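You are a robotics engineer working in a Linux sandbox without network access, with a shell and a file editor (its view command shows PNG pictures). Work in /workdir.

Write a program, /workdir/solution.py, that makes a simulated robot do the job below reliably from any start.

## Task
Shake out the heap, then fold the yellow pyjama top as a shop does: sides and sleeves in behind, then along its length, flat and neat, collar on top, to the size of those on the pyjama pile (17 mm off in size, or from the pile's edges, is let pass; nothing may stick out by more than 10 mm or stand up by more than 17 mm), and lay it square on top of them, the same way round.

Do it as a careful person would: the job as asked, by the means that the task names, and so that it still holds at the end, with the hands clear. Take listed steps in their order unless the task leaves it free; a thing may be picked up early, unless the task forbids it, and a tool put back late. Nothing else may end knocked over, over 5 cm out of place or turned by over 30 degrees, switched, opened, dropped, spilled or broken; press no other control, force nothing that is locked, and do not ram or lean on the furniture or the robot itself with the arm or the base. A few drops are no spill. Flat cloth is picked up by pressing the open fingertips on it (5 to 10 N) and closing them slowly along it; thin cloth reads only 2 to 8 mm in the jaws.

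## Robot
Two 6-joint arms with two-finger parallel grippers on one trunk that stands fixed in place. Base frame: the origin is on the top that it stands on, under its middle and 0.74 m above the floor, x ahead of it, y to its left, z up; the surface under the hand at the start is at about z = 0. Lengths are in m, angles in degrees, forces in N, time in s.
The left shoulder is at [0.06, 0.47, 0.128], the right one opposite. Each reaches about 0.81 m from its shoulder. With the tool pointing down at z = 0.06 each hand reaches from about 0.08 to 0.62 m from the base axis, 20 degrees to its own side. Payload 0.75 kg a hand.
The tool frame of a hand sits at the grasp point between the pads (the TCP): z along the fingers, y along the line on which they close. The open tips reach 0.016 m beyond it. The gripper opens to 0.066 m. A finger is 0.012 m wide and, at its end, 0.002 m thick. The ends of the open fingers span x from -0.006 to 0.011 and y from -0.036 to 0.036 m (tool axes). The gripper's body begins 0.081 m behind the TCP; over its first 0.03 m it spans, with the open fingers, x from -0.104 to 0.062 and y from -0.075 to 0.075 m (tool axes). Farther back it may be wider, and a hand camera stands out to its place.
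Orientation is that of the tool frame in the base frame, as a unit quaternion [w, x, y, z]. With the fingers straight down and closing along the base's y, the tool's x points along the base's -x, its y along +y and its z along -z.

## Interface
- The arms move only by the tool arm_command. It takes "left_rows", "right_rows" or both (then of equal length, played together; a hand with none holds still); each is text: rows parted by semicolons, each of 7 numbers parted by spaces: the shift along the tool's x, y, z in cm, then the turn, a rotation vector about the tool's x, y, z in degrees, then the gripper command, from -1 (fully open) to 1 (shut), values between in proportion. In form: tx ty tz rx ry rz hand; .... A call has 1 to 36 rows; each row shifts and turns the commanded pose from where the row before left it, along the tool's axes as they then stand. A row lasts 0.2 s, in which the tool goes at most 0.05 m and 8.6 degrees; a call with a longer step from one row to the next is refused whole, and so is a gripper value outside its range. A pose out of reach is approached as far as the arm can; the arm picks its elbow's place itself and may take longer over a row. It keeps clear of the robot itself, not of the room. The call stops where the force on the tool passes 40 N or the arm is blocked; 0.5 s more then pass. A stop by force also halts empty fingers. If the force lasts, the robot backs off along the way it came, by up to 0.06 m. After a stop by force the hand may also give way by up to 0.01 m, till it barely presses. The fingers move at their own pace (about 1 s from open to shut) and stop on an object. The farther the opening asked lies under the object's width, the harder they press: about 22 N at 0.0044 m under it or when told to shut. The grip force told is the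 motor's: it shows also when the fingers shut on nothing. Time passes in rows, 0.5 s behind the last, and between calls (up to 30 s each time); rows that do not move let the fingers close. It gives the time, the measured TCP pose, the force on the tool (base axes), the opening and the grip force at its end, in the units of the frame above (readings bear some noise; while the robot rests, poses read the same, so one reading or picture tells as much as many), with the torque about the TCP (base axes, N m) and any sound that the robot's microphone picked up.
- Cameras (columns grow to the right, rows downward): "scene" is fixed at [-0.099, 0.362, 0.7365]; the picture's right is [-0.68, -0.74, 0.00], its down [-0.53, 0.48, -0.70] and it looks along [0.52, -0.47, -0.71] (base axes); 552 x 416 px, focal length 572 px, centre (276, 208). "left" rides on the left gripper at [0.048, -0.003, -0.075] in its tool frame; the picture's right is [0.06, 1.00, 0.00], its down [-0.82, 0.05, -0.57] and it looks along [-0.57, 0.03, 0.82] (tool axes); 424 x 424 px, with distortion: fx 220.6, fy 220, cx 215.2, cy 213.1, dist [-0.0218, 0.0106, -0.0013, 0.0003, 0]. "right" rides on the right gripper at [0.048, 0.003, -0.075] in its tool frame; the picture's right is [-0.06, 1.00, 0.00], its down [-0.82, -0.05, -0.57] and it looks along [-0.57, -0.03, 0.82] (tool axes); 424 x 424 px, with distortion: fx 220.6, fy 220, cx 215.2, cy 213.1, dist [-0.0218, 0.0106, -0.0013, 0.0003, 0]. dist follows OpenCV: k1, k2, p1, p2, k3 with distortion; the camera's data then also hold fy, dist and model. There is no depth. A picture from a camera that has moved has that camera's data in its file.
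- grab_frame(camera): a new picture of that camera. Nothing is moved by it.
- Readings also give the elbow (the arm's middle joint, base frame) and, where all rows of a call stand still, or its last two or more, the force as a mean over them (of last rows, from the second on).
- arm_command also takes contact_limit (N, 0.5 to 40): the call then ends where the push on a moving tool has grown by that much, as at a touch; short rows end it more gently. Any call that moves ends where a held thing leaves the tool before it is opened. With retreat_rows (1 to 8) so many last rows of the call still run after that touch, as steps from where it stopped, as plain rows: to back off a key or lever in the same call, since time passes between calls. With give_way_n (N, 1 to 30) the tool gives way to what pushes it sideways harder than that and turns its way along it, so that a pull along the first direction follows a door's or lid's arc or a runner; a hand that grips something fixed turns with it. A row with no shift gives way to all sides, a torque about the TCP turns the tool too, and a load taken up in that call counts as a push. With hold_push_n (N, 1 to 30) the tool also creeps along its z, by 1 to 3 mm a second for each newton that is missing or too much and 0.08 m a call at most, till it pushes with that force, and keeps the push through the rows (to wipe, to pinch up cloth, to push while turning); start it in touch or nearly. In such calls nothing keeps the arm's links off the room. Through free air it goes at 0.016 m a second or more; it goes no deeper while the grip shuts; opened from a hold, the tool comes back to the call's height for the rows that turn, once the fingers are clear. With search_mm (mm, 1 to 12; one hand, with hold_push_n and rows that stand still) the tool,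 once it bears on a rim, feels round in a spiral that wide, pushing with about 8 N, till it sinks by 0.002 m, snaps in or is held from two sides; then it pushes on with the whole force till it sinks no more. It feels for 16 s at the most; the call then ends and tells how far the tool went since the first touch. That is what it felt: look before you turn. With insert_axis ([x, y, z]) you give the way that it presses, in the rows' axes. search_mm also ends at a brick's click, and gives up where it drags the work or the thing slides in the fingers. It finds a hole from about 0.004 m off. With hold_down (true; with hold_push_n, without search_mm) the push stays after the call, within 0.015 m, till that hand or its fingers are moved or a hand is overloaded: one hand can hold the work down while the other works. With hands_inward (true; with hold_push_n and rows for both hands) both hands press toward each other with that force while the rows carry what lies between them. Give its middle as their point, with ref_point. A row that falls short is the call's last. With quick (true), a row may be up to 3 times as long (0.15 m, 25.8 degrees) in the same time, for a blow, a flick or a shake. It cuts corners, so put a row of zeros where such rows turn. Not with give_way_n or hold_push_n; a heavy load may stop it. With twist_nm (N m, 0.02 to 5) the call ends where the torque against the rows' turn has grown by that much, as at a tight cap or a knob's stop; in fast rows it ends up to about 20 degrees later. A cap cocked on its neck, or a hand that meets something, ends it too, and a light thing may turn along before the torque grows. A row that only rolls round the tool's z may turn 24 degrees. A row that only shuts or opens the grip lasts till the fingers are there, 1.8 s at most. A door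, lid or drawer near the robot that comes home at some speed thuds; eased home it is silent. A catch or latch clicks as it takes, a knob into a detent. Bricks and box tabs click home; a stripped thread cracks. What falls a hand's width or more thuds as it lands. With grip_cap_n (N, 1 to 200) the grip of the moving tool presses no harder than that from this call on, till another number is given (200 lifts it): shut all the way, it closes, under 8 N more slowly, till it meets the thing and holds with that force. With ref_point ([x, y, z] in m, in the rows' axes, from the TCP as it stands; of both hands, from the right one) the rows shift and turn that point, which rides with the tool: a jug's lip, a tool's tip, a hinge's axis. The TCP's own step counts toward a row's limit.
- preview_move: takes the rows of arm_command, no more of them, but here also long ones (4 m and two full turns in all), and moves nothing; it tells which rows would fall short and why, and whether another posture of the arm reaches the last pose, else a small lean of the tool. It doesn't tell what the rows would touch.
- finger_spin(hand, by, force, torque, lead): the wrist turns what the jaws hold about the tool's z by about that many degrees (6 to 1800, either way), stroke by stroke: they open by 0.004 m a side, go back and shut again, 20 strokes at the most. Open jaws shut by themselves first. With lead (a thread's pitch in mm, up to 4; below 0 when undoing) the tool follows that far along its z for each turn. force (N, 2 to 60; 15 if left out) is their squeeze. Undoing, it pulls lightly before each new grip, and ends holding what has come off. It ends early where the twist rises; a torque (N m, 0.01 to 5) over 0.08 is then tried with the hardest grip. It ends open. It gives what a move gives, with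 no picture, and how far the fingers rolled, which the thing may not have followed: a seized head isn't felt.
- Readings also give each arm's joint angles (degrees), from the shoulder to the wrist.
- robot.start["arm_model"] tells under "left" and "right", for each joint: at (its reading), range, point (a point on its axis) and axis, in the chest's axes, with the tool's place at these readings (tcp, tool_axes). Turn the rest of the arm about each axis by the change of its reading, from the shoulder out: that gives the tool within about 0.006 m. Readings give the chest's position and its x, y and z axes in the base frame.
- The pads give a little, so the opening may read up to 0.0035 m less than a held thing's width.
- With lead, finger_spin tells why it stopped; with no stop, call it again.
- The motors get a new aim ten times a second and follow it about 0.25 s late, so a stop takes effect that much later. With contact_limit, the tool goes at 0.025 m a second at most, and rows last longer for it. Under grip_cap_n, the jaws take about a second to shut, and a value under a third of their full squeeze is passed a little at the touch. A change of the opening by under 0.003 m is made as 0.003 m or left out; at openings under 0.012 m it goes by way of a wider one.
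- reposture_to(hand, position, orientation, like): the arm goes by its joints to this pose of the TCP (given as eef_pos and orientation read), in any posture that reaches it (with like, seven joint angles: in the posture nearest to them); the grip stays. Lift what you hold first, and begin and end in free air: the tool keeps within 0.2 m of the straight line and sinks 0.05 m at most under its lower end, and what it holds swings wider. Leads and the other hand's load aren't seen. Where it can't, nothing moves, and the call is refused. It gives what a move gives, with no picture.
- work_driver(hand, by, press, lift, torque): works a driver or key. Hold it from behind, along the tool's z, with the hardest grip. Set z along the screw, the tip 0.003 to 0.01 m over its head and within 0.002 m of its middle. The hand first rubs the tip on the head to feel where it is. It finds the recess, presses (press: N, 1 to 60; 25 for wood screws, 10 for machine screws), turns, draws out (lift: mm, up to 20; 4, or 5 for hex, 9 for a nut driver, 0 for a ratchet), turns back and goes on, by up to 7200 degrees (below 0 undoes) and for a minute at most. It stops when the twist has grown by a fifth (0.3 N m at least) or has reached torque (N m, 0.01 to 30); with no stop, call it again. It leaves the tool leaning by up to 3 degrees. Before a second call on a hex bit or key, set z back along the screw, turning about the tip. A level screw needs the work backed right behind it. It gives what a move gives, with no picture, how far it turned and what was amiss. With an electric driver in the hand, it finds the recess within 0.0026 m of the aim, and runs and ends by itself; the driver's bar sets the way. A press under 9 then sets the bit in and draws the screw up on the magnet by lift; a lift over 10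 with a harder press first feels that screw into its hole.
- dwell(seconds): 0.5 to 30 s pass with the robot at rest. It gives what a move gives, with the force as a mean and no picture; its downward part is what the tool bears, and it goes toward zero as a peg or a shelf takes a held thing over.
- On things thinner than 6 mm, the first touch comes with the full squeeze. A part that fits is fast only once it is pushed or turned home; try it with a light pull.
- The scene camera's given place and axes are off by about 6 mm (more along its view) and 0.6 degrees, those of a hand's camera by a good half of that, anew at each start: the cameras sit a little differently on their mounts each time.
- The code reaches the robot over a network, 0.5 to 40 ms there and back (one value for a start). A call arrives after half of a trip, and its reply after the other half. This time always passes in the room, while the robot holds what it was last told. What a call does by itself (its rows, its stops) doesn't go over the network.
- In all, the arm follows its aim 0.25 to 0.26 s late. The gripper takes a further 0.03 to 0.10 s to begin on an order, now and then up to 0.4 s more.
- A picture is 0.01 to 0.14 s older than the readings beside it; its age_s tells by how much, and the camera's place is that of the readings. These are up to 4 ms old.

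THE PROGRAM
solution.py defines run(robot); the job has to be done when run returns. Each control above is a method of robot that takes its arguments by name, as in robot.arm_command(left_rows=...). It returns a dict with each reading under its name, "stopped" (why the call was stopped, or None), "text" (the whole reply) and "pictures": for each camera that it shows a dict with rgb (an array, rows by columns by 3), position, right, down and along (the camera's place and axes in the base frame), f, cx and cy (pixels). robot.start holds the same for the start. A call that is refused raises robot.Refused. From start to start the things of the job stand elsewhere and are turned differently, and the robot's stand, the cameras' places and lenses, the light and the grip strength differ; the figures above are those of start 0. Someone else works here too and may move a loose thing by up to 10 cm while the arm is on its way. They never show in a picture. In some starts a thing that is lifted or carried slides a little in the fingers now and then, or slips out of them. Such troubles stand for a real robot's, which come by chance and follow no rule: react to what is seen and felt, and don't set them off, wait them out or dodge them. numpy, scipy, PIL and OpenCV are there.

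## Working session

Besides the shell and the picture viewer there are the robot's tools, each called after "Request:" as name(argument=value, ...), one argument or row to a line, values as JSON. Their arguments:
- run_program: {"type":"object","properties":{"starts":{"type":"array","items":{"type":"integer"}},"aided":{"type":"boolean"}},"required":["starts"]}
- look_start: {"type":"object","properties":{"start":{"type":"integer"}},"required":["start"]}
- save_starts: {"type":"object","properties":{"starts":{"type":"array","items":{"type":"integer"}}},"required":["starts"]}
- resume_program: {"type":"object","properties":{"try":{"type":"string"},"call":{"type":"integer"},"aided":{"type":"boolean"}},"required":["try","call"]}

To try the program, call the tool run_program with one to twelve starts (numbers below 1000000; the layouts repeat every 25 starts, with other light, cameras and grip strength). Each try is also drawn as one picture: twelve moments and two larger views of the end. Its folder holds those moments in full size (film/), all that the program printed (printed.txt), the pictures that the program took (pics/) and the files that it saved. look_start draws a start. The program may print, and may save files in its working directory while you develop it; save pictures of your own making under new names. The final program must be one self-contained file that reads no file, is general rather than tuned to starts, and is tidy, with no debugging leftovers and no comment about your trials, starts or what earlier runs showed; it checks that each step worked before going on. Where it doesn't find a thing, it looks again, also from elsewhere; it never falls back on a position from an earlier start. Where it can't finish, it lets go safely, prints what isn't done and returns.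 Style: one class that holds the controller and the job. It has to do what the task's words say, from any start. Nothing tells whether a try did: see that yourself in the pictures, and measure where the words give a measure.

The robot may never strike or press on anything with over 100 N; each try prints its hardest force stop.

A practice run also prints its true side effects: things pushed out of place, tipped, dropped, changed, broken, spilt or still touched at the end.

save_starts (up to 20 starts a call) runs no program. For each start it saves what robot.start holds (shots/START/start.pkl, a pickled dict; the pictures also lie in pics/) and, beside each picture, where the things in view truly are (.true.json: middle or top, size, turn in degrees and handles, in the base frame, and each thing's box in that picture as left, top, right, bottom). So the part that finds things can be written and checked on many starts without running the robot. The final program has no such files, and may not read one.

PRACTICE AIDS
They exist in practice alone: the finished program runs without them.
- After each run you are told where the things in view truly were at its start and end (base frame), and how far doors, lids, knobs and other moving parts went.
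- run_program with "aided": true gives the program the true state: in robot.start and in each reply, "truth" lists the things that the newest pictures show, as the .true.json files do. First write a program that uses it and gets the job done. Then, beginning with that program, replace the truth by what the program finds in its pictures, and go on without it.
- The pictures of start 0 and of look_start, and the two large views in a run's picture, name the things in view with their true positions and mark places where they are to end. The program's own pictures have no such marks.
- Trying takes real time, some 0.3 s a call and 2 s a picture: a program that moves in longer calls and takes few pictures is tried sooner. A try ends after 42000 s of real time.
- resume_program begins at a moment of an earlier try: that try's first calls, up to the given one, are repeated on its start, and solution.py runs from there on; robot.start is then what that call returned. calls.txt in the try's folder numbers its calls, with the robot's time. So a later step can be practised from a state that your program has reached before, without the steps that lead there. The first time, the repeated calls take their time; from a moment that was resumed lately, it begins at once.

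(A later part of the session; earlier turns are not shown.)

```bash
cd /workdir; ls; ls dev | head -80; wc -l solution.py dev/old/solution_035.py
```

```text
dev
pics
runs
shots
solution.py
start0
at.py
ba.py
ba2.py
ba3.py
bh.py
cc.py
ce.py
ce2.py
core_arm.py
core_arm_v3.py
core_cam.py
core_head.py
core_plan.py
core_see.py
ct.py
devrun.py
dr.py
dw.py
e1.py
e2.py
e3.py
e4.py
e5.py
en.py
en2.py
en3.py
ends.json
fake.py
fake2.py
fg.py
fk
fl.py
fs.py
gp.py
gv.py
hm.py
hz.py
job.py
job_cloth.py
job_cloth_v5.py
job_pile.py
la.py
lays.py
lf.py
lib0.py
ll.py
mk
mv.py
old
pf.py
ph.py
piles.json
pk.py
pn
pr.py
push.py
pv.py
queue.json
rec.py
rec2.py
rl.py
rw.py
sf.py
sk.py
sp.py
sp2.py
sp3.py
sp4.py
sq.py
sq2.py
st.py
stg.py
sv.py
tail.py
tl.py
tri.py
v0.py
v1.py
v10.py
  1725 solution.py
  1572 dev/old/solution_035.py
  3297 total
```

```bash
cd /workdir/dev; cat v17.py; cat devrun.py; for f in core_head core_cam core_see core_plan job; do diff old/${f}_035.py $f.py; done
```

```text
def variant(s, attempt):
    return dict(FORCED=0, CAP=6500, ATTEMPTS=1, MORE=True, STICKING_OUT=1.0, BOTH=s % 4 == 1, RISE=0.04 if s % 8 > 4 else 0.02) if s else dict(FORCED=0, CAP=1e9, MORE=False)

import inspect, os, pickle, time, traceback
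TAGS = {"see_heap": "heap", "see_top": "top", "see_sides": "sides", "see_strip": "strip", "see_pack": "pack", "see_stack": "laid", "find_pile": "pile", "find_stack": "final", "see_tangle": "tangle"}
STAGES = ("spread_heap", "shake_open", "lay_by_hem", "lay_across", "smooth_sleeve", "fold_point", "fold_length", "lay_on_pile", "slide", "put_down", "draw_out", "pat", "fetch")


def caller(names):
    return next((f.function for f in inspect.stack(0) if f.function in names), "?")


def brief(d):
    return {k: np.round(v, 3) if isinstance(v, (float, np.floating, np.ndarray)) else v for k, v in d.items() if k not in ("local", "outline", "patch", "white")} if isinstance(d, dict) else d


class Dev(Job):
    def __init__(self, robot):
        super().__init__(robot)
        self.log, self.t0, self.n, self.last_truth, self.calls = open("log.txt", "a"), time.time(), 0, None, 0
        self.piles, self.attempt = {}, 0
        np.set_printoptions(precision=4, suppress=True, linewidth=250, legacy="1.25")
        for name in ("square_end", "bared", "overhangs", "showing", "straight", "way_into_reach", "fault_of"):
            globals()[name] = self.logged(globals().setdefault("_" + name, globals()[name]), name)
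        for name in ("see_top", "find_pile", "find_stack", "see_pack"):
            setattr(self, name, self.logged(getattr(self, name), name))
        globals()["print"] = lambda *a, **k: __import__("builtins").print(*a, **k) if k else (self.note("PRINT", *a), __import__("builtins").print(*a))

    def logged(self, f, name):
        def g(*a, **k):
            out = f(*a, **k)
            self.note(name.upper(), brief(out))
            return out
        return g

    def note(self, *things):
        print(f"[{self.reply['time_s']:.1f} {time.time() - self.t0:.0f} #{self.calls}]", *things, file=self.log, flush=True)

    def see_truth(self, reply):
        for t in reply.get("truth") or []:
            if "yellow" in t["name"]: self.last_truth = t
            elif "folded" in t["name"]: self.piles[t["centre"][2] > 0.02] = (t["centre"], t["yaw"])

    def fold_and_stack(self):
        self.attempt += 1
        v = variant(self.s, self.attempt); globals().update(v); self.note("ATTEMPT", self.attempt, v)
        super().fold_and_stack()
        self.note("GOOD", self.attempt)
        if self.attempt <= FORCED and time.time() - self.t0 < CAP - 4500: raise RuntimeError("forced")

    def send(self, paths, **options):
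        if time.time() - self.t0 > CAP: raise TimeoutError("cap")
        stopped = super().send(paths, **options)
        self.calls += 1
        self.see_truth(self.reply)
        self.note("  ", len(next(iter(paths.values()))), options or "", *(f"{h[0]} {self.tips(h).round(3)} e{(1000 * (self.reading(h)[0] - self.sent[h][0])).round()} F{self.reply[h + '_force']} g{self.gap(h)}" for h in paths), stopped or "")
        if stopped: self.note("STOP", caller(STAGES), stopped)
        return stopped

    def press_and_close(self, hand, *a):
        super().press_and_close(hand, *a)
        self.note("PINCH", caller(STAGES), hand, self.gap(hand))

    def carry(self, *legs, **options):
        super().carry(*legs, **options)
        if caller(STAGES) in ("lay_on_pile", "shake_open", "draw_out", "fetch"): self.glance(caller(STAGES)[:5])

    def stroke(self, length, drift):
        spots = {hand: spot(self.pile, length, 0.058 * SIDE[hand], PILE_TOP) for hand in HANDS}; left = along(self.pile["heading"] + 90)
        axes = pinch_axes({hand: (place, along(self.pile["heading"])) for hand, place in spots.items()})
        self.swing({hand: (*reaching(hand, place + 0.1 * UP, axes[hand]), 0.055) for hand, place in spots.items()})
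        for part in (((0.045, 0), (0.013, 0)), ((0.013, 1), (0.013, 1)), ((0.1, 1),)):
            self.move(*({"rows": 3, **{hand: (place + high * UP + k * drift[hand] * left, axes[hand], 0.055) for hand, place in spots.items()}} for high, k in part))

    def true_up(self):
        try:
            super().true_up()
        finally:
            if AIDED and MORE:
                laid = self.see_stack()
                hand = max(HANDS, key=lambda h: laid["showing"][h] - 0.1 * laid["beyond"][1][HANDS.index(h)])
                self.note("STROKE", hand, BOTH); self.park("right")
                self.stroke(-0.02, {h: 0.018 * SIDE[hand] * (BOTH or h == hand) for h in HANDS})
                laid = self.see_stack()
                hand = max(HANDS, key=lambda h: laid["showing"][h] - 0.1 * laid["beyond"][1][HANDS.index(h)])
                self.note("ASIDE", hand, RISE); globals()["DRAW_RISE"] = RISE
                self.draw_out(dict(laid, showing={h: 2.0 * (h == hand) for h in HANDS}))
                self.park("right")
                for places in PATS[::2]: self.pat(*places)
                self.note("AFTER", fault_of(self.pile, self.see_stack()))

    def put_down(self):
        self.note("PUT DOWN", traceback.format_exc()); self.glance("mishap")
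        super().put_down()

    def view_from(self, views):
        out = super().view_from(views); self.calls += 1
        return out

    def settle(self, hand):
        super().settle(hand); self.calls += 1

    def take(self, camera):
        reply = self.robot.grab_frame(camera=camera); self.calls += 1
        self.see_truth(reply)
        robot, self.robot = self.robot, type("R", (), {"grab_frame": staticmethod(lambda camera: reply)})
        picture = super().take(camera)
        self.robot = robot
        return picture

    def survey(self, *a):
        return self.keep(TAGS.get(caller(TAGS), "x"), super().survey(*a))

    def look_down(self, *a):
        return self.keep(TAGS.get(caller(TAGS), "x"), super().look_down(*a))

    def look_over_edges(self, *a):
        return self.keep("laid", super().look_over_edges(*a))

    def keep(self, tag, pictures):
        self.n += 1
        pickle.dump(dict(pics=[{k: v for k, v in p.items() if k != "layers"} for p in pictures], truth=self.last_truth, piles=self.piles, errors=self.errors, pile=self.pile, home=self.home), open(f"k{self.n:03d}_{tag}.pkl", "wb"))
        self.note("KEEP", self.n, tag, {k: v for k, v in (self.last_truth or {}).items() if k not in ("name", "box")}, "PILES", self.piles)
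        return pictures

    def glance(self, tag):
        self.keep("g_" + tag, [self.take(c) for c in ("scene",) + HANDS])


def run(robot):
    job = Dev(robot)
    global AIDED
    AIDED = "truth" in robot.start or "fk_" in os.getcwd()
    s = int(os.getcwd().split("start")[-1].split("_")[0]) if AIDED else 0
    job.s = s; globals().update(variant(s, 0))
    try:
        job.work(); print("done")
    except (RuntimeError, robot.Refused) as e:
        job.note(traceback.format_exc()); print("failed", e); globals()["CAP"] = 1e9; job.give_up()
    except Exception as e:
        job.note(traceback.format_exc()); print("BUG", e)
    print(s, "real", round(time.time() - job.t0))
10c10
< from scipy.ndimage import map_coordinates
---
> from scipy.ndimage import gaussian_filter, map_coordinates
46,47c46,47
< # Folds bulge beyond their line and spread when turned over, and the front is shorter once it lies on top of the other layers.
< BULGE, HEM_ALLOWANCE, SIDE_ALLOWANCE, FOLD_ALLOWANCE = 0.008, 0.015, 0.0205, 0.014
---
> # Folds bulge beyond their line, most of all in the half that ends underneath, and the front is shorter once it lies on top.
> BULGE, HEM_ALLOWANCE, SIDE_ALLOWANCE, FOLD_ALLOWANCE = 0.008, 0.021, 0.011, 0.014
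57c57
< CORNER_PINCH, CORNER_INSET = Pinch(0.04, 0.064, 22, True, ALL_LAYERS), {"left": 0.037, "right": 0.034}
---
> CORNER_PINCH, CORNER_INSET = Pinch(0.04, 0.064, 22, True, ALL_LAYERS), {"left": 0.039, "right": 0.036}
60a61
> STICKING_OUT = 0.01
63c64
< DRAW_RISE, DRAW_SLACK, DRAW_GAIN = 0.02, 0.012, 1.7
---
> DRAW_RISE, DRAW_SLACK, DRAW_GAIN, DRAW_ASIDE = 0.02, 0.012, 1.7, 0.018
230c230
<     return np.clip(math.degrees(math.asin(np.clip((edge + 0.008 - aside) / 0.059, 0, 1))), 38, 54)
---
>     return np.clip(math.degrees(math.asin(np.clip((edge + 0.008 - aside) / 0.059, 0, 1))), 38, 56)
258,260c258,271
< def mendable(pile, local):
<     """Whether the sides of an outline lie nearly right on the pile, as only its ends can be drawn into place."""
<     left, right = overhangs(pile, local)[1]
---
> def showing(picture, pile, local, side):
>     """How far the lower half shows beside the upper one, by the dark crease between them in a picture from above that side."""
>     lengths, depths = np.arange(-0.1, 0.05, 0.001), np.arange(-4, 30) / 1000
>     edge = gaussian_filter([breadth(local, side, length) for length in lengths], 4)
>     pixels = project(picture, spot(pile, lengths[:, None, None], side * (edge[:, None] - depths)[..., None], PILE_TOP + 0.016))[0]
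>     red, yellow = (cv2.remap(picture[name], pixels, None, cv2.INTER_LINEAR)[..., 0] for name in ("rgb", "layers"))
>     plain = cv2.erode(((yellow > 128) | (depths < 0.008)).astype(np.uint8), np.ones((21, 9), np.uint8)) * (depths > 0.003)
>     crease = plain * cv2.morphologyEx(gaussian_filter(np.log(red + 8.0), (4, 0.8)), cv2.MORPH_BLACKHAT, np.ones((1, 9), np.uint8))
>     return np.percentile(depths[crease.argmax(1)] * (crease.max(1) > 0.1), 88)
> 
> 
> def mendable(laid):
>     """Whether the sides of the top lie nearly right on the pile, as its lower half cannot be drawn aside."""
>     left, right = laid["beyond"][1]
264,266c275,277
< def fault_of(pile, local):
<     """What is amiss with the outline of the top on the pile, if anything."""
<     beyond = overhangs(pile, local)
---
> def fault_of(pile, laid):
>     """What is amiss with the top on the pile, if anything."""
>     local, beyond = laid["local"], laid["beyond"]
276a288,289
>     if max(laid["showing"].values()) > STICKING_OUT:
>         return "the lower half sticks out"
619c619
<         arches = {hand: arch(self.here(hand)[0], spot(strip, 2 * lower_half - depths[hand] - 0.002, there + held[hand] - 0.002, 0.022), 0.135)
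---
>         arches = {hand: arch(self.here(hand)[0], spot(strip, 2 * lower_half - depths[hand] - 0.002, there + held[hand] - 0.004, 0.022), 0.135)
683c683
<         """The outline of the top on the pile, as seen from the pile's middle; notes where the pile shows that it has shifted."""
---
>         """The top on the pile, as seen from the pile's middle; notes where the pile shows that it has shifted."""
692c692,694
<         return seen_from(self.pile, outline(self.cloth["patch"]))
---
>         local = seen_from(self.pile, outline(self.cloth["patch"]))
>         return {"local": local, "beyond": overhangs(self.pile, local),
>                 "showing": {hand: showing(picture, self.pile, local, SIDE[hand]) for hand, picture in zip(HANDS, pictures[1::2])}}
694,695c696,700
<     def draw_out(self, local):
<         """Draws the upper half by the shoulders toward the pile's end, which rolls the fold in by less, until both ends lie alike."""
---
>     def draw_out(self, laid):
>         """Draws the upper half by the shoulders toward the pile's end, which rolls the fold in by less, until both ends lie alike.
> 
>         Once they nearly do, it is also drawn aside, over the lower half where that sticks out.
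>         """
697c702
<         tips, (collar, fold) = collar_tips(local), overhangs(pile, local)[0]
---
>         tips, (collar, fold) = collar_tips(laid["local"]), laid["beyond"][0]
699,700d703
<         if not mendable(pile, local):
<             return
702,705c705,710
<             if fold + collar > LEAST:
<                 return
<             short = 0.009
<         way = (DRAW_SLACK * (short > 0) + short / DRAW_GAIN) * ahead
---
>             short = 0.009 * (fold + collar <= LEAST)
>         out = {hand: SIDE[hand] * DRAW_ASIDE * (laid["showing"][hand] > STICKING_OUT and short < 0.02) for hand in HANDS}
>         if not mendable(laid) or not any((short, *out.values())):
>             return
>         forward = (DRAW_SLACK * np.heaviside(short, 0.35) + short / DRAW_GAIN) * ahead
>         ways = {hand: forward + (out[hand] + 0.6 * out[OTHER[hand]]) * np.cross(UP, ahead) for hand in HANDS}
709c714
<         arches = {hand: arch(self.tips(hand), vec(*(self.tips(hand) + way)[:2], PILE_TOP + 0.016), DRAW_RISE) for hand in HANDS}
---
>         arches = {hand: arch(self.tips(hand), vec(*(self.tips(hand) + ways[hand])[:2], PILE_TOP + 0.016), DRAW_RISE) for hand in HANDS}
724,725c729,730
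<             local = self.persist(self.see_stack, self.draw_out)
<             if mendable(self.pile, local):
---
>             laid = self.persist(self.see_stack, self.draw_out)
>             if mendable(laid):
729,730c734,735
<                 local = self.see_stack()
<             fault, (longer, wider) = fault_of(self.pile, local), overhangs(self.pile, local).sum(1)
---
>                 laid = self.see_stack()
>             fault, (longer, wider) = fault_of(self.pile, laid), laid["beyond"].sum(1)
734c739
<             if not mendable(self.pile, local):
---
>             if not mendable(laid):
```

Request:
run_program(
  starts=[351,353,355,357,359,361,363,365,367,369,371,373],
  aided=true,
)

```text
start 351: the program ran to its end; ended at 792 s after 585 calls; force stops 0; side effects: none; picture: runs/036_start351/film.png
truly, at the start (base frame, m): yellow pyjama top middle [0.288, 0.057, 0.032], its own corners (two of the hem, then the upper outer ends) [[0.209, 0.053, 0.001], [0.281, 0.062, 0.001], [0.337, -0.041, 0.001], [0.233, 0.134, 0.001]], the middle of its top edge [0.372, 0.035, 0.005], 20% lying open; folded pyjama top middle [0.317, -0.428, 0.031], turned -75.0 degrees; folded pyjama top middle [0.326, -0.415, 0.01], turned -77.0 degrees
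truly, at the end (base frame, m): yellow pyjama top middle [0.305, -0.448, 0.053], its own corners (two of the hem, then the upper outer ends) [[0.379, -0.419, 0.051], [0.368, -0.466, 0.051], [0.31, -0.391, 0.059], [0.355, -0.484, 0.059]], the middle of its top edge [0.421, -0.431, 0.043], 27% lying open; folded pyjama top middle [0.319, -0.443, 0.031], turned -80.0 degrees; folded pyjama top middle [0.332, -0.432, 0.01], turned -81.0 degrees
Against the pile, the top's length is +4 mm and its width +10 mm.
done
351 real 4300

start 353: the program ran to its end; ended at 870 s after 631 calls; force stops 0; side effects: none; picture: runs/036_start353/film.png
truly, at the start (base frame, m): yellow pyjama top middle [0.288, 0.057, 0.032], its own corners (two of the hem, then the upper outer ends) [[0.209, 0.053, 0.001], [0.281, 0.062, 0.001], [0.337, -0.041, 0.001], [0.233, 0.134, 0.001]], the middle of its top edge [0.372, 0.035, 0.005], 20% lying open; folded pyjama top middle [0.266, -0.358, 0.031], turned -59.0 degrees; folded pyjama top middle [0.271, -0.353, 0.01], turned -61.0 degrees
truly, at the end (base frame, m): yellow pyjama top middle [0.266, -0.366, 0.053], its own corners (two of the hem, then the upper outer ends) [[0.326, -0.296, 0.052], [0.311, -0.358, 0.052], [0.266, -0.32, 0.06], [0.314, -0.391, 0.051]], the middle of its top edge [0.36, -0.324, 0.043], 27% lying open; folded pyjama top middle [0.273, -0.367, 0.031], turned -64.0 degrees; folded pyjama top middle [0.281, -0.362, 0.01], turned -64.0 degrees
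Against the pile, the top's length is -12 mm and its width +6 mm.
Against the pile, the top's length is -3 mm and its width +6 mm.
done
353 real 4450

start 355: the program ran to its end; ended at 622 s after 492 calls; force stops 1, the hardest at 40 N; side effects: none; picture: runs/036_start355/film.png
truly, at the start (base frame, m): yellow pyjama top middle [0.282, 0.039, 0.032], its own corners (two of the hem, then the upper outer ends) [[0.361, 0.044, 0.001], [0.289, 0.035, 0.001], [0.233, 0.137, 0.001], [0.337, -0.038, 0.001]], the middle of its top edge [0.198, 0.061, 0.005], 20% lying open; folded pyjama top middle [0.359, -0.411, 0.031], turned -77.0 degrees; folded pyjama top middle [0.369, -0.398, 0.01], turned -80.0 degrees
truly, at the end (base frame, m): yellow pyjama top middle [0.325, -0.399, 0.054], its own corners (two of the hem, then the upper outer ends) [[0.401, -0.376, 0.046], [0.339, -0.371, 0.044], [0.362, -0.371, 0.059], [0.327, -0.446, 0.043]], the middle of its top edge [0.426, -0.415, 0.047], 25% lying open; folded pyjama top middle [0.366, -0.431, 0.031], turned -81.0 degrees; folded pyjama top middle [0.377, -0.417, 0.01], turned -81.0 degrees
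Against the pile, the top's length is -12 mm and its width +8 mm.
failed the top has not come to the pile's size
355 real 2854

start 357: the program ran to its end; ended at 879 s after 653 calls; force stops 0; side effects: none; picture: runs/036_start357/film.png
truly, at the start (base frame, m): yellow pyjama top middle [0.288, 0.057, 0.032], its own corners (two of the hem, then the upper outer ends) [[0.209, 0.053, 0.001], [0.281, 0.062, 0.001], [0.337, -0.041, 0.001], [0.233, 0.134, 0.001]], the middle of its top edge [0.372, 0.035, 0.005], 20% lying open; folded pyjama top middle [0.347, -0.354, 0.031], turned -61.0 degrees; folded pyjama top middle [0.353, -0.349, 0.01], turned -64.0 degrees
truly, at the end (base frame, m): yellow pyjama top middle [0.338, -0.353, 0.051], its own corners (two of the hem, then the upper outer ends) [[0.411, -0.31, 0.053], [0.404, -0.356, 0.055], [0.342, -0.305, 0.055], [0.379, -0.387, 0.051]], the middle of its top edge [0.435, -0.32, 0.043], 28% lying open; folded pyjama top middle [0.356, -0.369, 0.031], turned -64.0 degrees; folded pyjama top middle [0.363, -0.363, 0.01], turned -64.0 degrees
Against the pile, the top's length is +3 mm and its width +14 mm.
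Against the pile, the top's length is +4 mm and its width +14 mm.
Against the pile, the top's length is +5 mm and its width +14 mm.
failed the top has not come to lie square on the pile
357 real 4438

start 359: the program ran to its end; ended at 875 s after 632 calls; force stops 0; side effects: none; picture: runs/036_start359/film.png
truly, at the start (base frame, m): yellow pyjama top middle [0.282, 0.039, 0.032], its own corners (two of the hem, then the upper outer ends) [[0.361, 0.044, 0.001], [0.289, 0.035, 0.001], [0.233, 0.137, 0.001], [0.337, -0.038, 0.001]], the middle of its top edge [0.198, 0.061, 0.005], 20% lying open; folded pyjama top middle [0.285, -0.353, 0.031], turned -92.0 degrees; folded pyjama top middle [0.295, -0.352, 0.01], turned -94.0 degrees
truly, at the end (base frame, m): yellow pyjama top middle [0.278, -0.366, 0.054], its own corners (two of the hem, then the upper outer ends) [[0.345, -0.373, 0.052], [0.309, -0.375, 0.054], [0.288, -0.317, 0.062], [0.306, -0.432, 0.059]], the middle of its top edge [0.394, -0.379, 0.043], 26% lying open; folded pyjama top middle [0.289, -0.369, 0.031], turned -95.0 degrees; folded pyjama top middle [0.301, -0.371, 0.01], turned -95.0 degrees
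Against the pile, the top's length is -12 mm and its width -6 mm.
Against the pile, the top's length is -5 mm and its width -8 mm.
done
359 real 4555

start 361: the program ran to its end; ended at 943 s after 675 calls; force stops 0; side effects: none; picture: runs/036_start361/film.png
truly, at the start (base frame, m): yellow pyjama top middle [0.282, 0.039, 0.032], its own corners (two of the hem, then the upper outer ends) [[0.361, 0.044, 0.001], [0.289, 0.035, 0.001], [0.233, 0.137, 0.001], [0.337, -0.038, 0.001]], the middle of its top edge [0.198, 0.061, 0.005], 20% lying open
truly, at the end (base frame, m): yellow pyjama top middle [0.454, -0.459, 0.054], its own corners (two of the hem, then the upper outer ends) [[0.527, -0.467, 0.046], [0.49, -0.461, 0.049], [0.469, -0.398, 0.056], [0.51, -0.508, 0.048]], the middle of its top edge [0.58, -0.455, 0.043], 26% lying open; folded pyjama top middle [0.469, -0.462, 0.031], turned -91.0 degrees; folded pyjama top middle [0.481, -0.461, 0.01], turned -91.0 degrees
Against the pile, the top's length is +1 mm and its width -0 mm.
done
361 real 4517

start 363: the program ran to its end; ended at 828 s after 598 calls; force stops 0; side effects: none; picture: runs/036_start363/film.png
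truly, at the start (base frame, m): yellow pyjama top middle [0.288, 0.057, 0.032], its own corners (two of the hem, then the upper outer ends) [[0.209, 0.053, 0.001], [0.281, 0.062, 0.001], [0.337, -0.041, 0.001], [0.233, 0.134, 0.001]], the middle of its top edge [0.372, 0.035, 0.005], 20% lying open; folded pyjama top middle [0.468, -0.336, 0.031], turned -58.0 degrees; folded pyjama top middle [0.474, -0.331, 0.01], turned -60.0 degrees
truly, at the end (base frame, m): yellow pyjama top middle [0.457, -0.354, 0.054], its own corners (two of the hem, then the upper outer ends) [[0.504, -0.304, 0.046], [0.505, -0.389, 0.053], [0.471, -0.301, 0.062], [0.505, -0.394, 0.056]], the middle of its top edge [0.565, -0.305, 0.043], 27% lying open; folded pyjama top middle [0.478, -0.347, 0.031], turned -63.0 degrees; folded pyjama top middle [0.486, -0.342, 0.01], turned -64.0 degrees
Against the pile, the top's length is +14 mm and its width +5 mm.
done
363 real 4335

start 365: the program ran to its end; ended at 760 s after 557 calls; force stops 1, the hardest at 44 N; side effects: none; picture: runs/036_start365/film.png
truly, at the start (base frame, m): yellow pyjama top middle [0.288, 0.057, 0.032], its own corners (two of the hem, then the upper outer ends) [[0.209, 0.053, 0.001], [0.281, 0.062, 0.001], [0.337, -0.041, 0.001], [0.233, 0.134, 0.001]], the middle of its top edge [0.372, 0.035, 0.005], 20% lying open; folded pyjama top middle [0.39, -0.343, 0.031], turned -104.0 degrees; folded pyjama top middle [0.4, -0.343, 0.01], turned -106.0 degrees
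truly, at the end (base frame, m): yellow pyjama top middle [0.376, -0.328, 0.051], its own corners (two of the hem, then the upper outer ends) [[0.448, -0.351, 0.052], [0.399, -0.379, 0.057], [0.409, -0.298, 0.055], [0.367, -0.359, 0.052]], the middle of its top edge [0.471, -0.391, 0.043], 27% lying open; folded pyjama top middle [0.388, -0.366, 0.031], turned -104.0 degrees; folded pyjama top middle [0.401, -0.368, 0.01], turned -105.0 degrees
Against the pile, the top's length is +17 mm and its width +26 mm.
failed the top has not come to the pile's size
365 real 4047

start 367: the program ran to its end; ended at 926 s after 696 calls; force stops 0; side effects: none; picture: runs/036_start367/film.png
truly, at the start (base frame, m): yellow pyjama top middle [0.288, 0.107, 0.032], its own corners (two of the hem, then the upper outer ends) [[0.209, 0.103, 0.001], [0.281, 0.112, 0.001], [0.337, 0.009, 0.001], [0.233, 0.184, 0.001]], the middle of its top edge [0.372, 0.085, 0.005], 20% lying open; folded pyjama top middle [0.294, -0.362, 0.031], turned -103.0 degrees; folded pyjama top middle [0.304, -0.363, 0.01], turned -106.0 degrees
truly, at the end (base frame, m): yellow pyjama top middle [0.297, -0.359, 0.052], its own corners (two of the hem, then the upper outer ends) [[0.388, -0.364, 0.053], [0.325, -0.401, 0.053], [0.32, -0.336, 0.053], [0.294, -0.412, 0.051]], the middle of its top edge [0.404, -0.388, 0.043], 27% lying open; folded pyjama top middle [0.295, -0.381, 0.031], turned -106.0 degrees; folded pyjama top middle [0.306, -0.382, 0.01], turned -106.0 degrees
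Against the pile, the top's length is -9 mm and its width +10 mm.
done
367 real 4601

start 369: the program ran to its end; ended at 792 s after 575 calls; force stops 0; side effects: none; picture: runs/036_start369/film.png
truly, at the start (base frame, m): yellow pyjama top middle [0.288, 0.057, 0.032], its own corners (two of the hem, then the upper outer ends) [[0.209, 0.053, 0.001], [0.281, 0.062, 0.001], [0.337, -0.041, 0.001], [0.233, 0.134, 0.001]], the middle of its top edge [0.372, 0.035, 0.005], 20% lying open; folded pyjama top middle [0.421, -0.375, 0.031], turned -107.0 degrees; folded pyjama top middle [0.431, -0.374, 0.01], turned -109.0 degrees
truly, at the end (base frame, m): yellow pyjama top middle [0.39, -0.366, 0.051], its own corners (two of the hem, then the upper outer ends) [[0.47, -0.399, 0.051], [0.395, -0.435, 0.054], [0.424, -0.338, 0.055], [0.392, -0.406, 0.052]], the middle of its top edge [0.489, -0.429, 0.043], 28% lying open; folded pyjama top middle [0.423, -0.396, 0.031], turned -108.0 degrees; folded pyjama top middle [0.435, -0.393, 0.01], turned -111.0 degrees
Against the pile, the top's length is +17 mm and its width +23 mm.
failed the top has not come to the pile's size
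369 real 3933

start 371: the program ran to its end; ended at 1074 s after 773 calls; force stops 0; side effects: none; picture: runs/036_start371/film.png
truly, at the start (base frame, m): yellow pyjama top middle [0.282, 0.039, 0.032], its own corners (two of the hem, then the upper outer ends) [[0.361, 0.043, 0.001], [0.289, 0.034, 0.001], [0.233, 0.137, 0.001], [0.337, -0.038, 0.001]], the middle of its top edge [0.198, 0.061, 0.005], 20% lying open; folded pyjama top middle [0.451, -0.42, 0.031], turned -56.0 degrees; folded pyjama top middle [0.456, -0.415, 0.01], turned -59.0 degrees
truly, at the end (base frame, m): yellow pyjama top middle [0.448, -0.428, 0.053], its own corners (two of the hem, then the upper outer ends) [[0.501, -0.377, 0.05], [0.486, -0.427, 0.056], [0.455, -0.37, 0.055], [0.493, -0.456, 0.054]], the middle of its top edge [0.544, -0.366, 0.044], 28% lying open; folded pyjama top middle [0.46, -0.433, 0.031], turned -61.0 degrees; folded pyjama top middle [0.467, -0.428, 0.01], turned -62.0 degrees
Against the pile, the top's length is -4 mm and its width +4 mm.
done
371 real 5119

start 373: the program ran to its end; ended at 691 s after 530 calls; force stops 0; side effects: none; picture: runs/036_start373/film.png
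truly, at the start (base frame, m): yellow pyjama top middle [0.282, 0.039, 0.032], its own corners (two of the hem, then the upper outer ends) [[0.361, 0.044, 0.001], [0.289, 0.035, 0.001], [0.233, 0.137, 0.001], [0.337, -0.038, 0.001]], the middle of its top edge [0.198, 0.061, 0.005], 20% lying open; folded pyjama top middle [0.455, -0.416, 0.031], turned -113.0 degrees; folded pyjama top middle [0.464, -0.411, 0.01], turned -116.0 degrees
truly, at the end (base frame, m): yellow pyjama top middle [0.422, -0.415, 0.055], its own corners (two of the hem, then the upper outer ends) [[0.502, -0.447, 0.054], [0.449, -0.457, 0.057], [0.474, -0.392, 0.062], [0.421, -0.468, 0.068]], the middle of its top edge [0.514, -0.476, 0.043], 26% lying open; folded pyjama top middle [0.449, -0.423, 0.031], turned -116.0 degrees; folded pyjama top middle [0.457, -0.422, 0.01], turned -117.0 degrees
Against the pile, the top's length is -0 mm and its width +2 mm.
failed the hands would meet
373 real 3936
```

```bash
cd /workdir; for s in 351 353 355 357 359 361 363 365 367 369 371 373; do echo "== $s"; grep -E "SHOWING|STROKE|ASIDE|AFTER|FAULT_OF|STOP|PRINT" runs/036_start$s/log.txt | cut -c1-150 | awk '/SHOWING/{printf "%s%s ", (n++%2==0? "   show ":""), $NF; if(n%2==0) printf "\n"; next}{print}'; done; cat /tmp/oh.py
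```

```text
== 351
   show 0.0 0.0 
   show 0.0 0.004 
[636.4 3493 #496] FAULT_OF None
[636.4 3493 #496] PRINT Against the pile, the top's length is +4 mm and its width +10 mm.
   show 0.0 0.004 
[652.5 3505 #509] STROKE right False
   show 0.0 0.0 
[683.3 3597 #527] ASIDE right 0.04
   show 0.0 0.0 
[763.1 4231 #567] FAULT_OF None
[763.1 4231 #567] AFTER None
[791.6 4300 #585] PRINT done
[791.6 4300 #585] PRINT 351 real 4300
== 353
   show 0.005 0.007 
   show 0.0 0.004 
[642.2 3429 #494] FAULT_OF the top has not come to the pile's size
[642.2 3429 #494] PRINT Against the pile, the top's length is -12 mm and its width +6 mm.
   show 0.0 0.004 
   show 0.0 0.004 
[719.2 3764 #540] FAULT_OF None
[719.2 3764 #540] PRINT Against the pile, the top's length is -3 mm and its width +6 mm.
   show 0.0 0.004 
[734.0 3775 #553] STROKE right True
   show 0.006 0.0 
[765.9 3877 #571] ASIDE left 0.02
   show 0.0 0.0 
[842.3 4407 #613] FAULT_OF None
[842.3 4407 #613] AFTER None
[869.7 4450 #631] PRINT done
[869.7 4450 #631] PRINT 353 real 4450
== 355
[472.2 1989 #396] STOP lay_on_pile stopped in row 12 (left hand): the force on the tool passed its limit at 40 N (the readings are from after the stop
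   show 0.0 0.0 
[516.8 2453 #427] FAULT_OF the top has not come to the pile's size
[516.8 2453 #427] PRINT Against the pile, the top's length is -12 mm and its width +8 mm.
   show 0.0 0.0 
[530.8 2463 #440] STROKE right False
   show 0.0 0.0 
[561.4 2577 #458] ASIDE right 0.02
   show 0.0 0.0 
[604.5 2735 #482] FAULT_OF the top has not come to lie square on the pile
[604.5 2735 #482] AFTER the top has not come to lie square on the pile
[604.5 2735 #482] PRINT failed the top has not come to the pile's size
[622.3 2854 #491] PRINT 355 real 2854
== 357
   show 0.004 0.0 
   show 0.004 0.0 
[628.9 3504 #496] FAULT_OF the top has not come to lie square on the pile
[628.9 3504 #496] PRINT Against the pile, the top's length is +3 mm and its width +14 mm.
   show 0.004 0.0 
   show 0.004 0.0 
[702.8 3836 #543] FAULT_OF the top has not come to lie square on the pile
[702.8 3836 #543] PRINT Against the pile, the top's length is +4 mm and its width +14 mm.
   show 0.004 0.0 
   show 0.004 0.0 
[776.3 4142 #590] FAULT_OF the top has not come to lie square on the pile
[776.3 4142 #590] PRINT Against the pile, the top's length is +5 mm and its width +14 mm.
   show 0.004 0.0 
[790.2 4152 #603] STROKE left True
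   show 0.0 0.0 
[820.3 4234 #621] ASIDE right 0.04
   show 0.0 0.0 
[861.8 4374 #644] FAULT_OF the top has not come to the pile's size
[861.8 4374 #644] AFTER the top has not come to the pile's size
[861.8 4374 #644] PRINT failed the top has not come to lie square on the pile
[878.8 4438 #653] PRINT 357 real 4438
== 359
   show 0.0 0.0 
   show 0.0 0.0 
[609.6 3095 #476] FAULT_OF the top has not come to the pile's size
[609.6 3095 #476] PRINT Against the pile, the top's length is -12 mm and its width -6 mm.
   show 0.0 0.0 
   show 0.0 0.0 
[721.5 3931 #542] FAULT_OF None
[721.5 3931 #542] PRINT Against the pile, the top's length is -5 mm and its width -8 mm.
   show 0.0 0.0 
[737.6 3943 #555] STROKE right False
   show 0.0 0.0 
[768.3 4034 #573] ASIDE right 0.04
   show 0.0 0.0 
[848.5 4513 #613] FAULT_OF None
[848.5 4513 #613] AFTER None
[874.7 4555 #631] PRINT done
[874.7 4555 #631] PRINT 359 real 4555
== 361
   show 0.0 0.0 
   show 0.0 0.0 
[772.5 3929 #585] FAULT_OF None
[772.5 3929 #585] PRINT Against the pile, the top's length is +1 mm and its width -0 mm.
   show 0.0 0.0 
[796.6 3944 #598] STROKE left True
   show 0.0 0.009 
[835.1 4053 #616] ASIDE right 0.02
   show 0.0 0.008 
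[912.6 4458 #656] FAULT_OF None
[912.6 4458 #656] AFTER None
[942.6 4517 #674] PRINT done
[942.6 4517 #674] PRINT 361 real 4517
== 363
   show 0.0 0.01 
   show 0.0 0.01 
[653.2 3518 #500] FAULT_OF None
[653.2 3518 #500] PRINT Against the pile, the top's length is +14 mm and its width +5 mm.
   show 0.0 0.01 
[674.2 3532 #514] STROKE right False
   show 0.0 0.008 
[709.5 3623 #533] ASIDE right 0.02
   show 0.0 0.007 
[800.3 4279 #580] FAULT_OF None
[800.3 4279 #580] AFTER None
[827.9 4335 #598] PRINT done
[827.9 4335 #598] PRINT 363 real 4335
== 365
[452.3 1825 #396] STOP lay_on_pile stopped in row 13 (left hand): the force on the tool passed its limit at 44 N (the readings are from after the stop
   show 0.0 0.0 
   show 0.0 0.0 
[629.6 3643 #488] FAULT_OF the top has not come to the pile's size
[629.6 3643 #488] PRINT Against the pile, the top's length is +17 mm and its width +26 mm.
   show 0.0 0.0 
[650.0 3656 #501] STROKE right True
   show 0.0 0.0 
[685.3 3759 #519] ASIDE right 0.04
   show 0.0 0.0 
[733.6 3913 #543] FAULT_OF the top has not come to the pile's size
[733.6 3913 #543] AFTER the top has not come to the pile's size
[733.6 3913 #543] PRINT failed the top has not come to the pile's size
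[760.5 4047 #557] PRINT 365 real 4047
== 367
   show 0.016 0.0 
   show 0.008 0.0 
[783.3 4072 #608] FAULT_OF None
[783.3 4072 #608] PRINT Against the pile, the top's length is -9 mm and its width +10 mm.
   show 0.008 0.0 
[799.6 4084 #621] STROKE left False
   show 0.005 0.0 
[830.1 4160 #639] ASIDE left 0.04
   show 0.0 0.0 
[899.8 4542 #678] FAULT_OF the top has not come to lie square on the pile
[899.8 4542 #678] AFTER the top has not come to lie square on the pile
[926.2 4601 #696] PRINT done
[926.2 4601 #696] PRINT 367 real 4601
== 369
   show 0.0 0.0 
   show 0.0 0.008 
[658.7 3570 #507] FAULT_OF the top has not come to the pile's size
[658.7 3570 #507] PRINT Against the pile, the top's length is +17 mm and its width +23 mm.
   show 0.0 0.008 
[683.5 3590 #521] STROKE right True
   show 0.0 0.0 
[723.6 3684 #541] ASIDE right 0.02
   show 0.0 0.0 
[774.6 3837 #566] FAULT_OF the top has not come to the pile's size
[774.6 3837 #566] AFTER the top has not come to the pile's size
[774.6 3837 #566] PRINT failed the top has not come to the pile's size
[791.8 3933 #575] PRINT 369 real 3933
== 371
   show 0.014 0.0 
   show 0.0 0.0 
[923.7 4621 #681] FAULT_OF None
[923.7 4621 #681] PRINT Against the pile, the top's length is -4 mm and its width +4 mm.
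   show 0.0 0.0 
[940.9 4632 #695] STROKE right False
   show 0.005 0.0 
[974.0 4695 #714] ASIDE left 0.02
   show 0.0 0.0 
[1046.0 5062 #754] FAULT_OF None
[1046.0 5062 #754] AFTER None
[1074.3 5119 #772] PRINT done
[1074.3 5119 #772] PRINT 371 real 5119
== 373
   show 0.009 0.0 
   show 0.0 0.004 
[594.8 3357 #467] FAULT_OF None
[594.8 3357 #467] PRINT Against the pile, the top's length is -0 mm and its width +2 mm.
   show 0.0 0.004 
[609.8 3370 #481] STROKE right True
   show 0.007 0.0 
[639.3 3459 #501] ASIDE left 0.04
[660.7 3701 #510] PRINT failed the hands would meet
[691.2 3936 #529] PRINT 373 real 3936
import glob,re,numpy as np
for run in ('032','033','034'):
  for d in sorted(glob.glob(f'/workdir/runs/{run}_start*')):
    T=open(d+'/log.txt').read().replace(']\n [','] [')
    out=[];k=0
    for l in T.split('\n'):
        if 'KEEP' in l and ' laid ' in l: k=0; cur=[]; out.append(cur)
        elif 'OVERHANGS' in l: cur.append(np.array([float(x) for x in re.findall(r'-?\d+\.\d*',l.split('OVERHANGS')[1])])*1000)
        elif 'ATTEMPT ' in l and out: out.append('||')
        elif 'GOOD' in l: out.append('GOOD')
    print(d.split('/')[-1],*[c if isinstance(c,str) else '(%d %d|%d %d)'%tuple(c[-1].round()) if c else '-' for c in out])
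```

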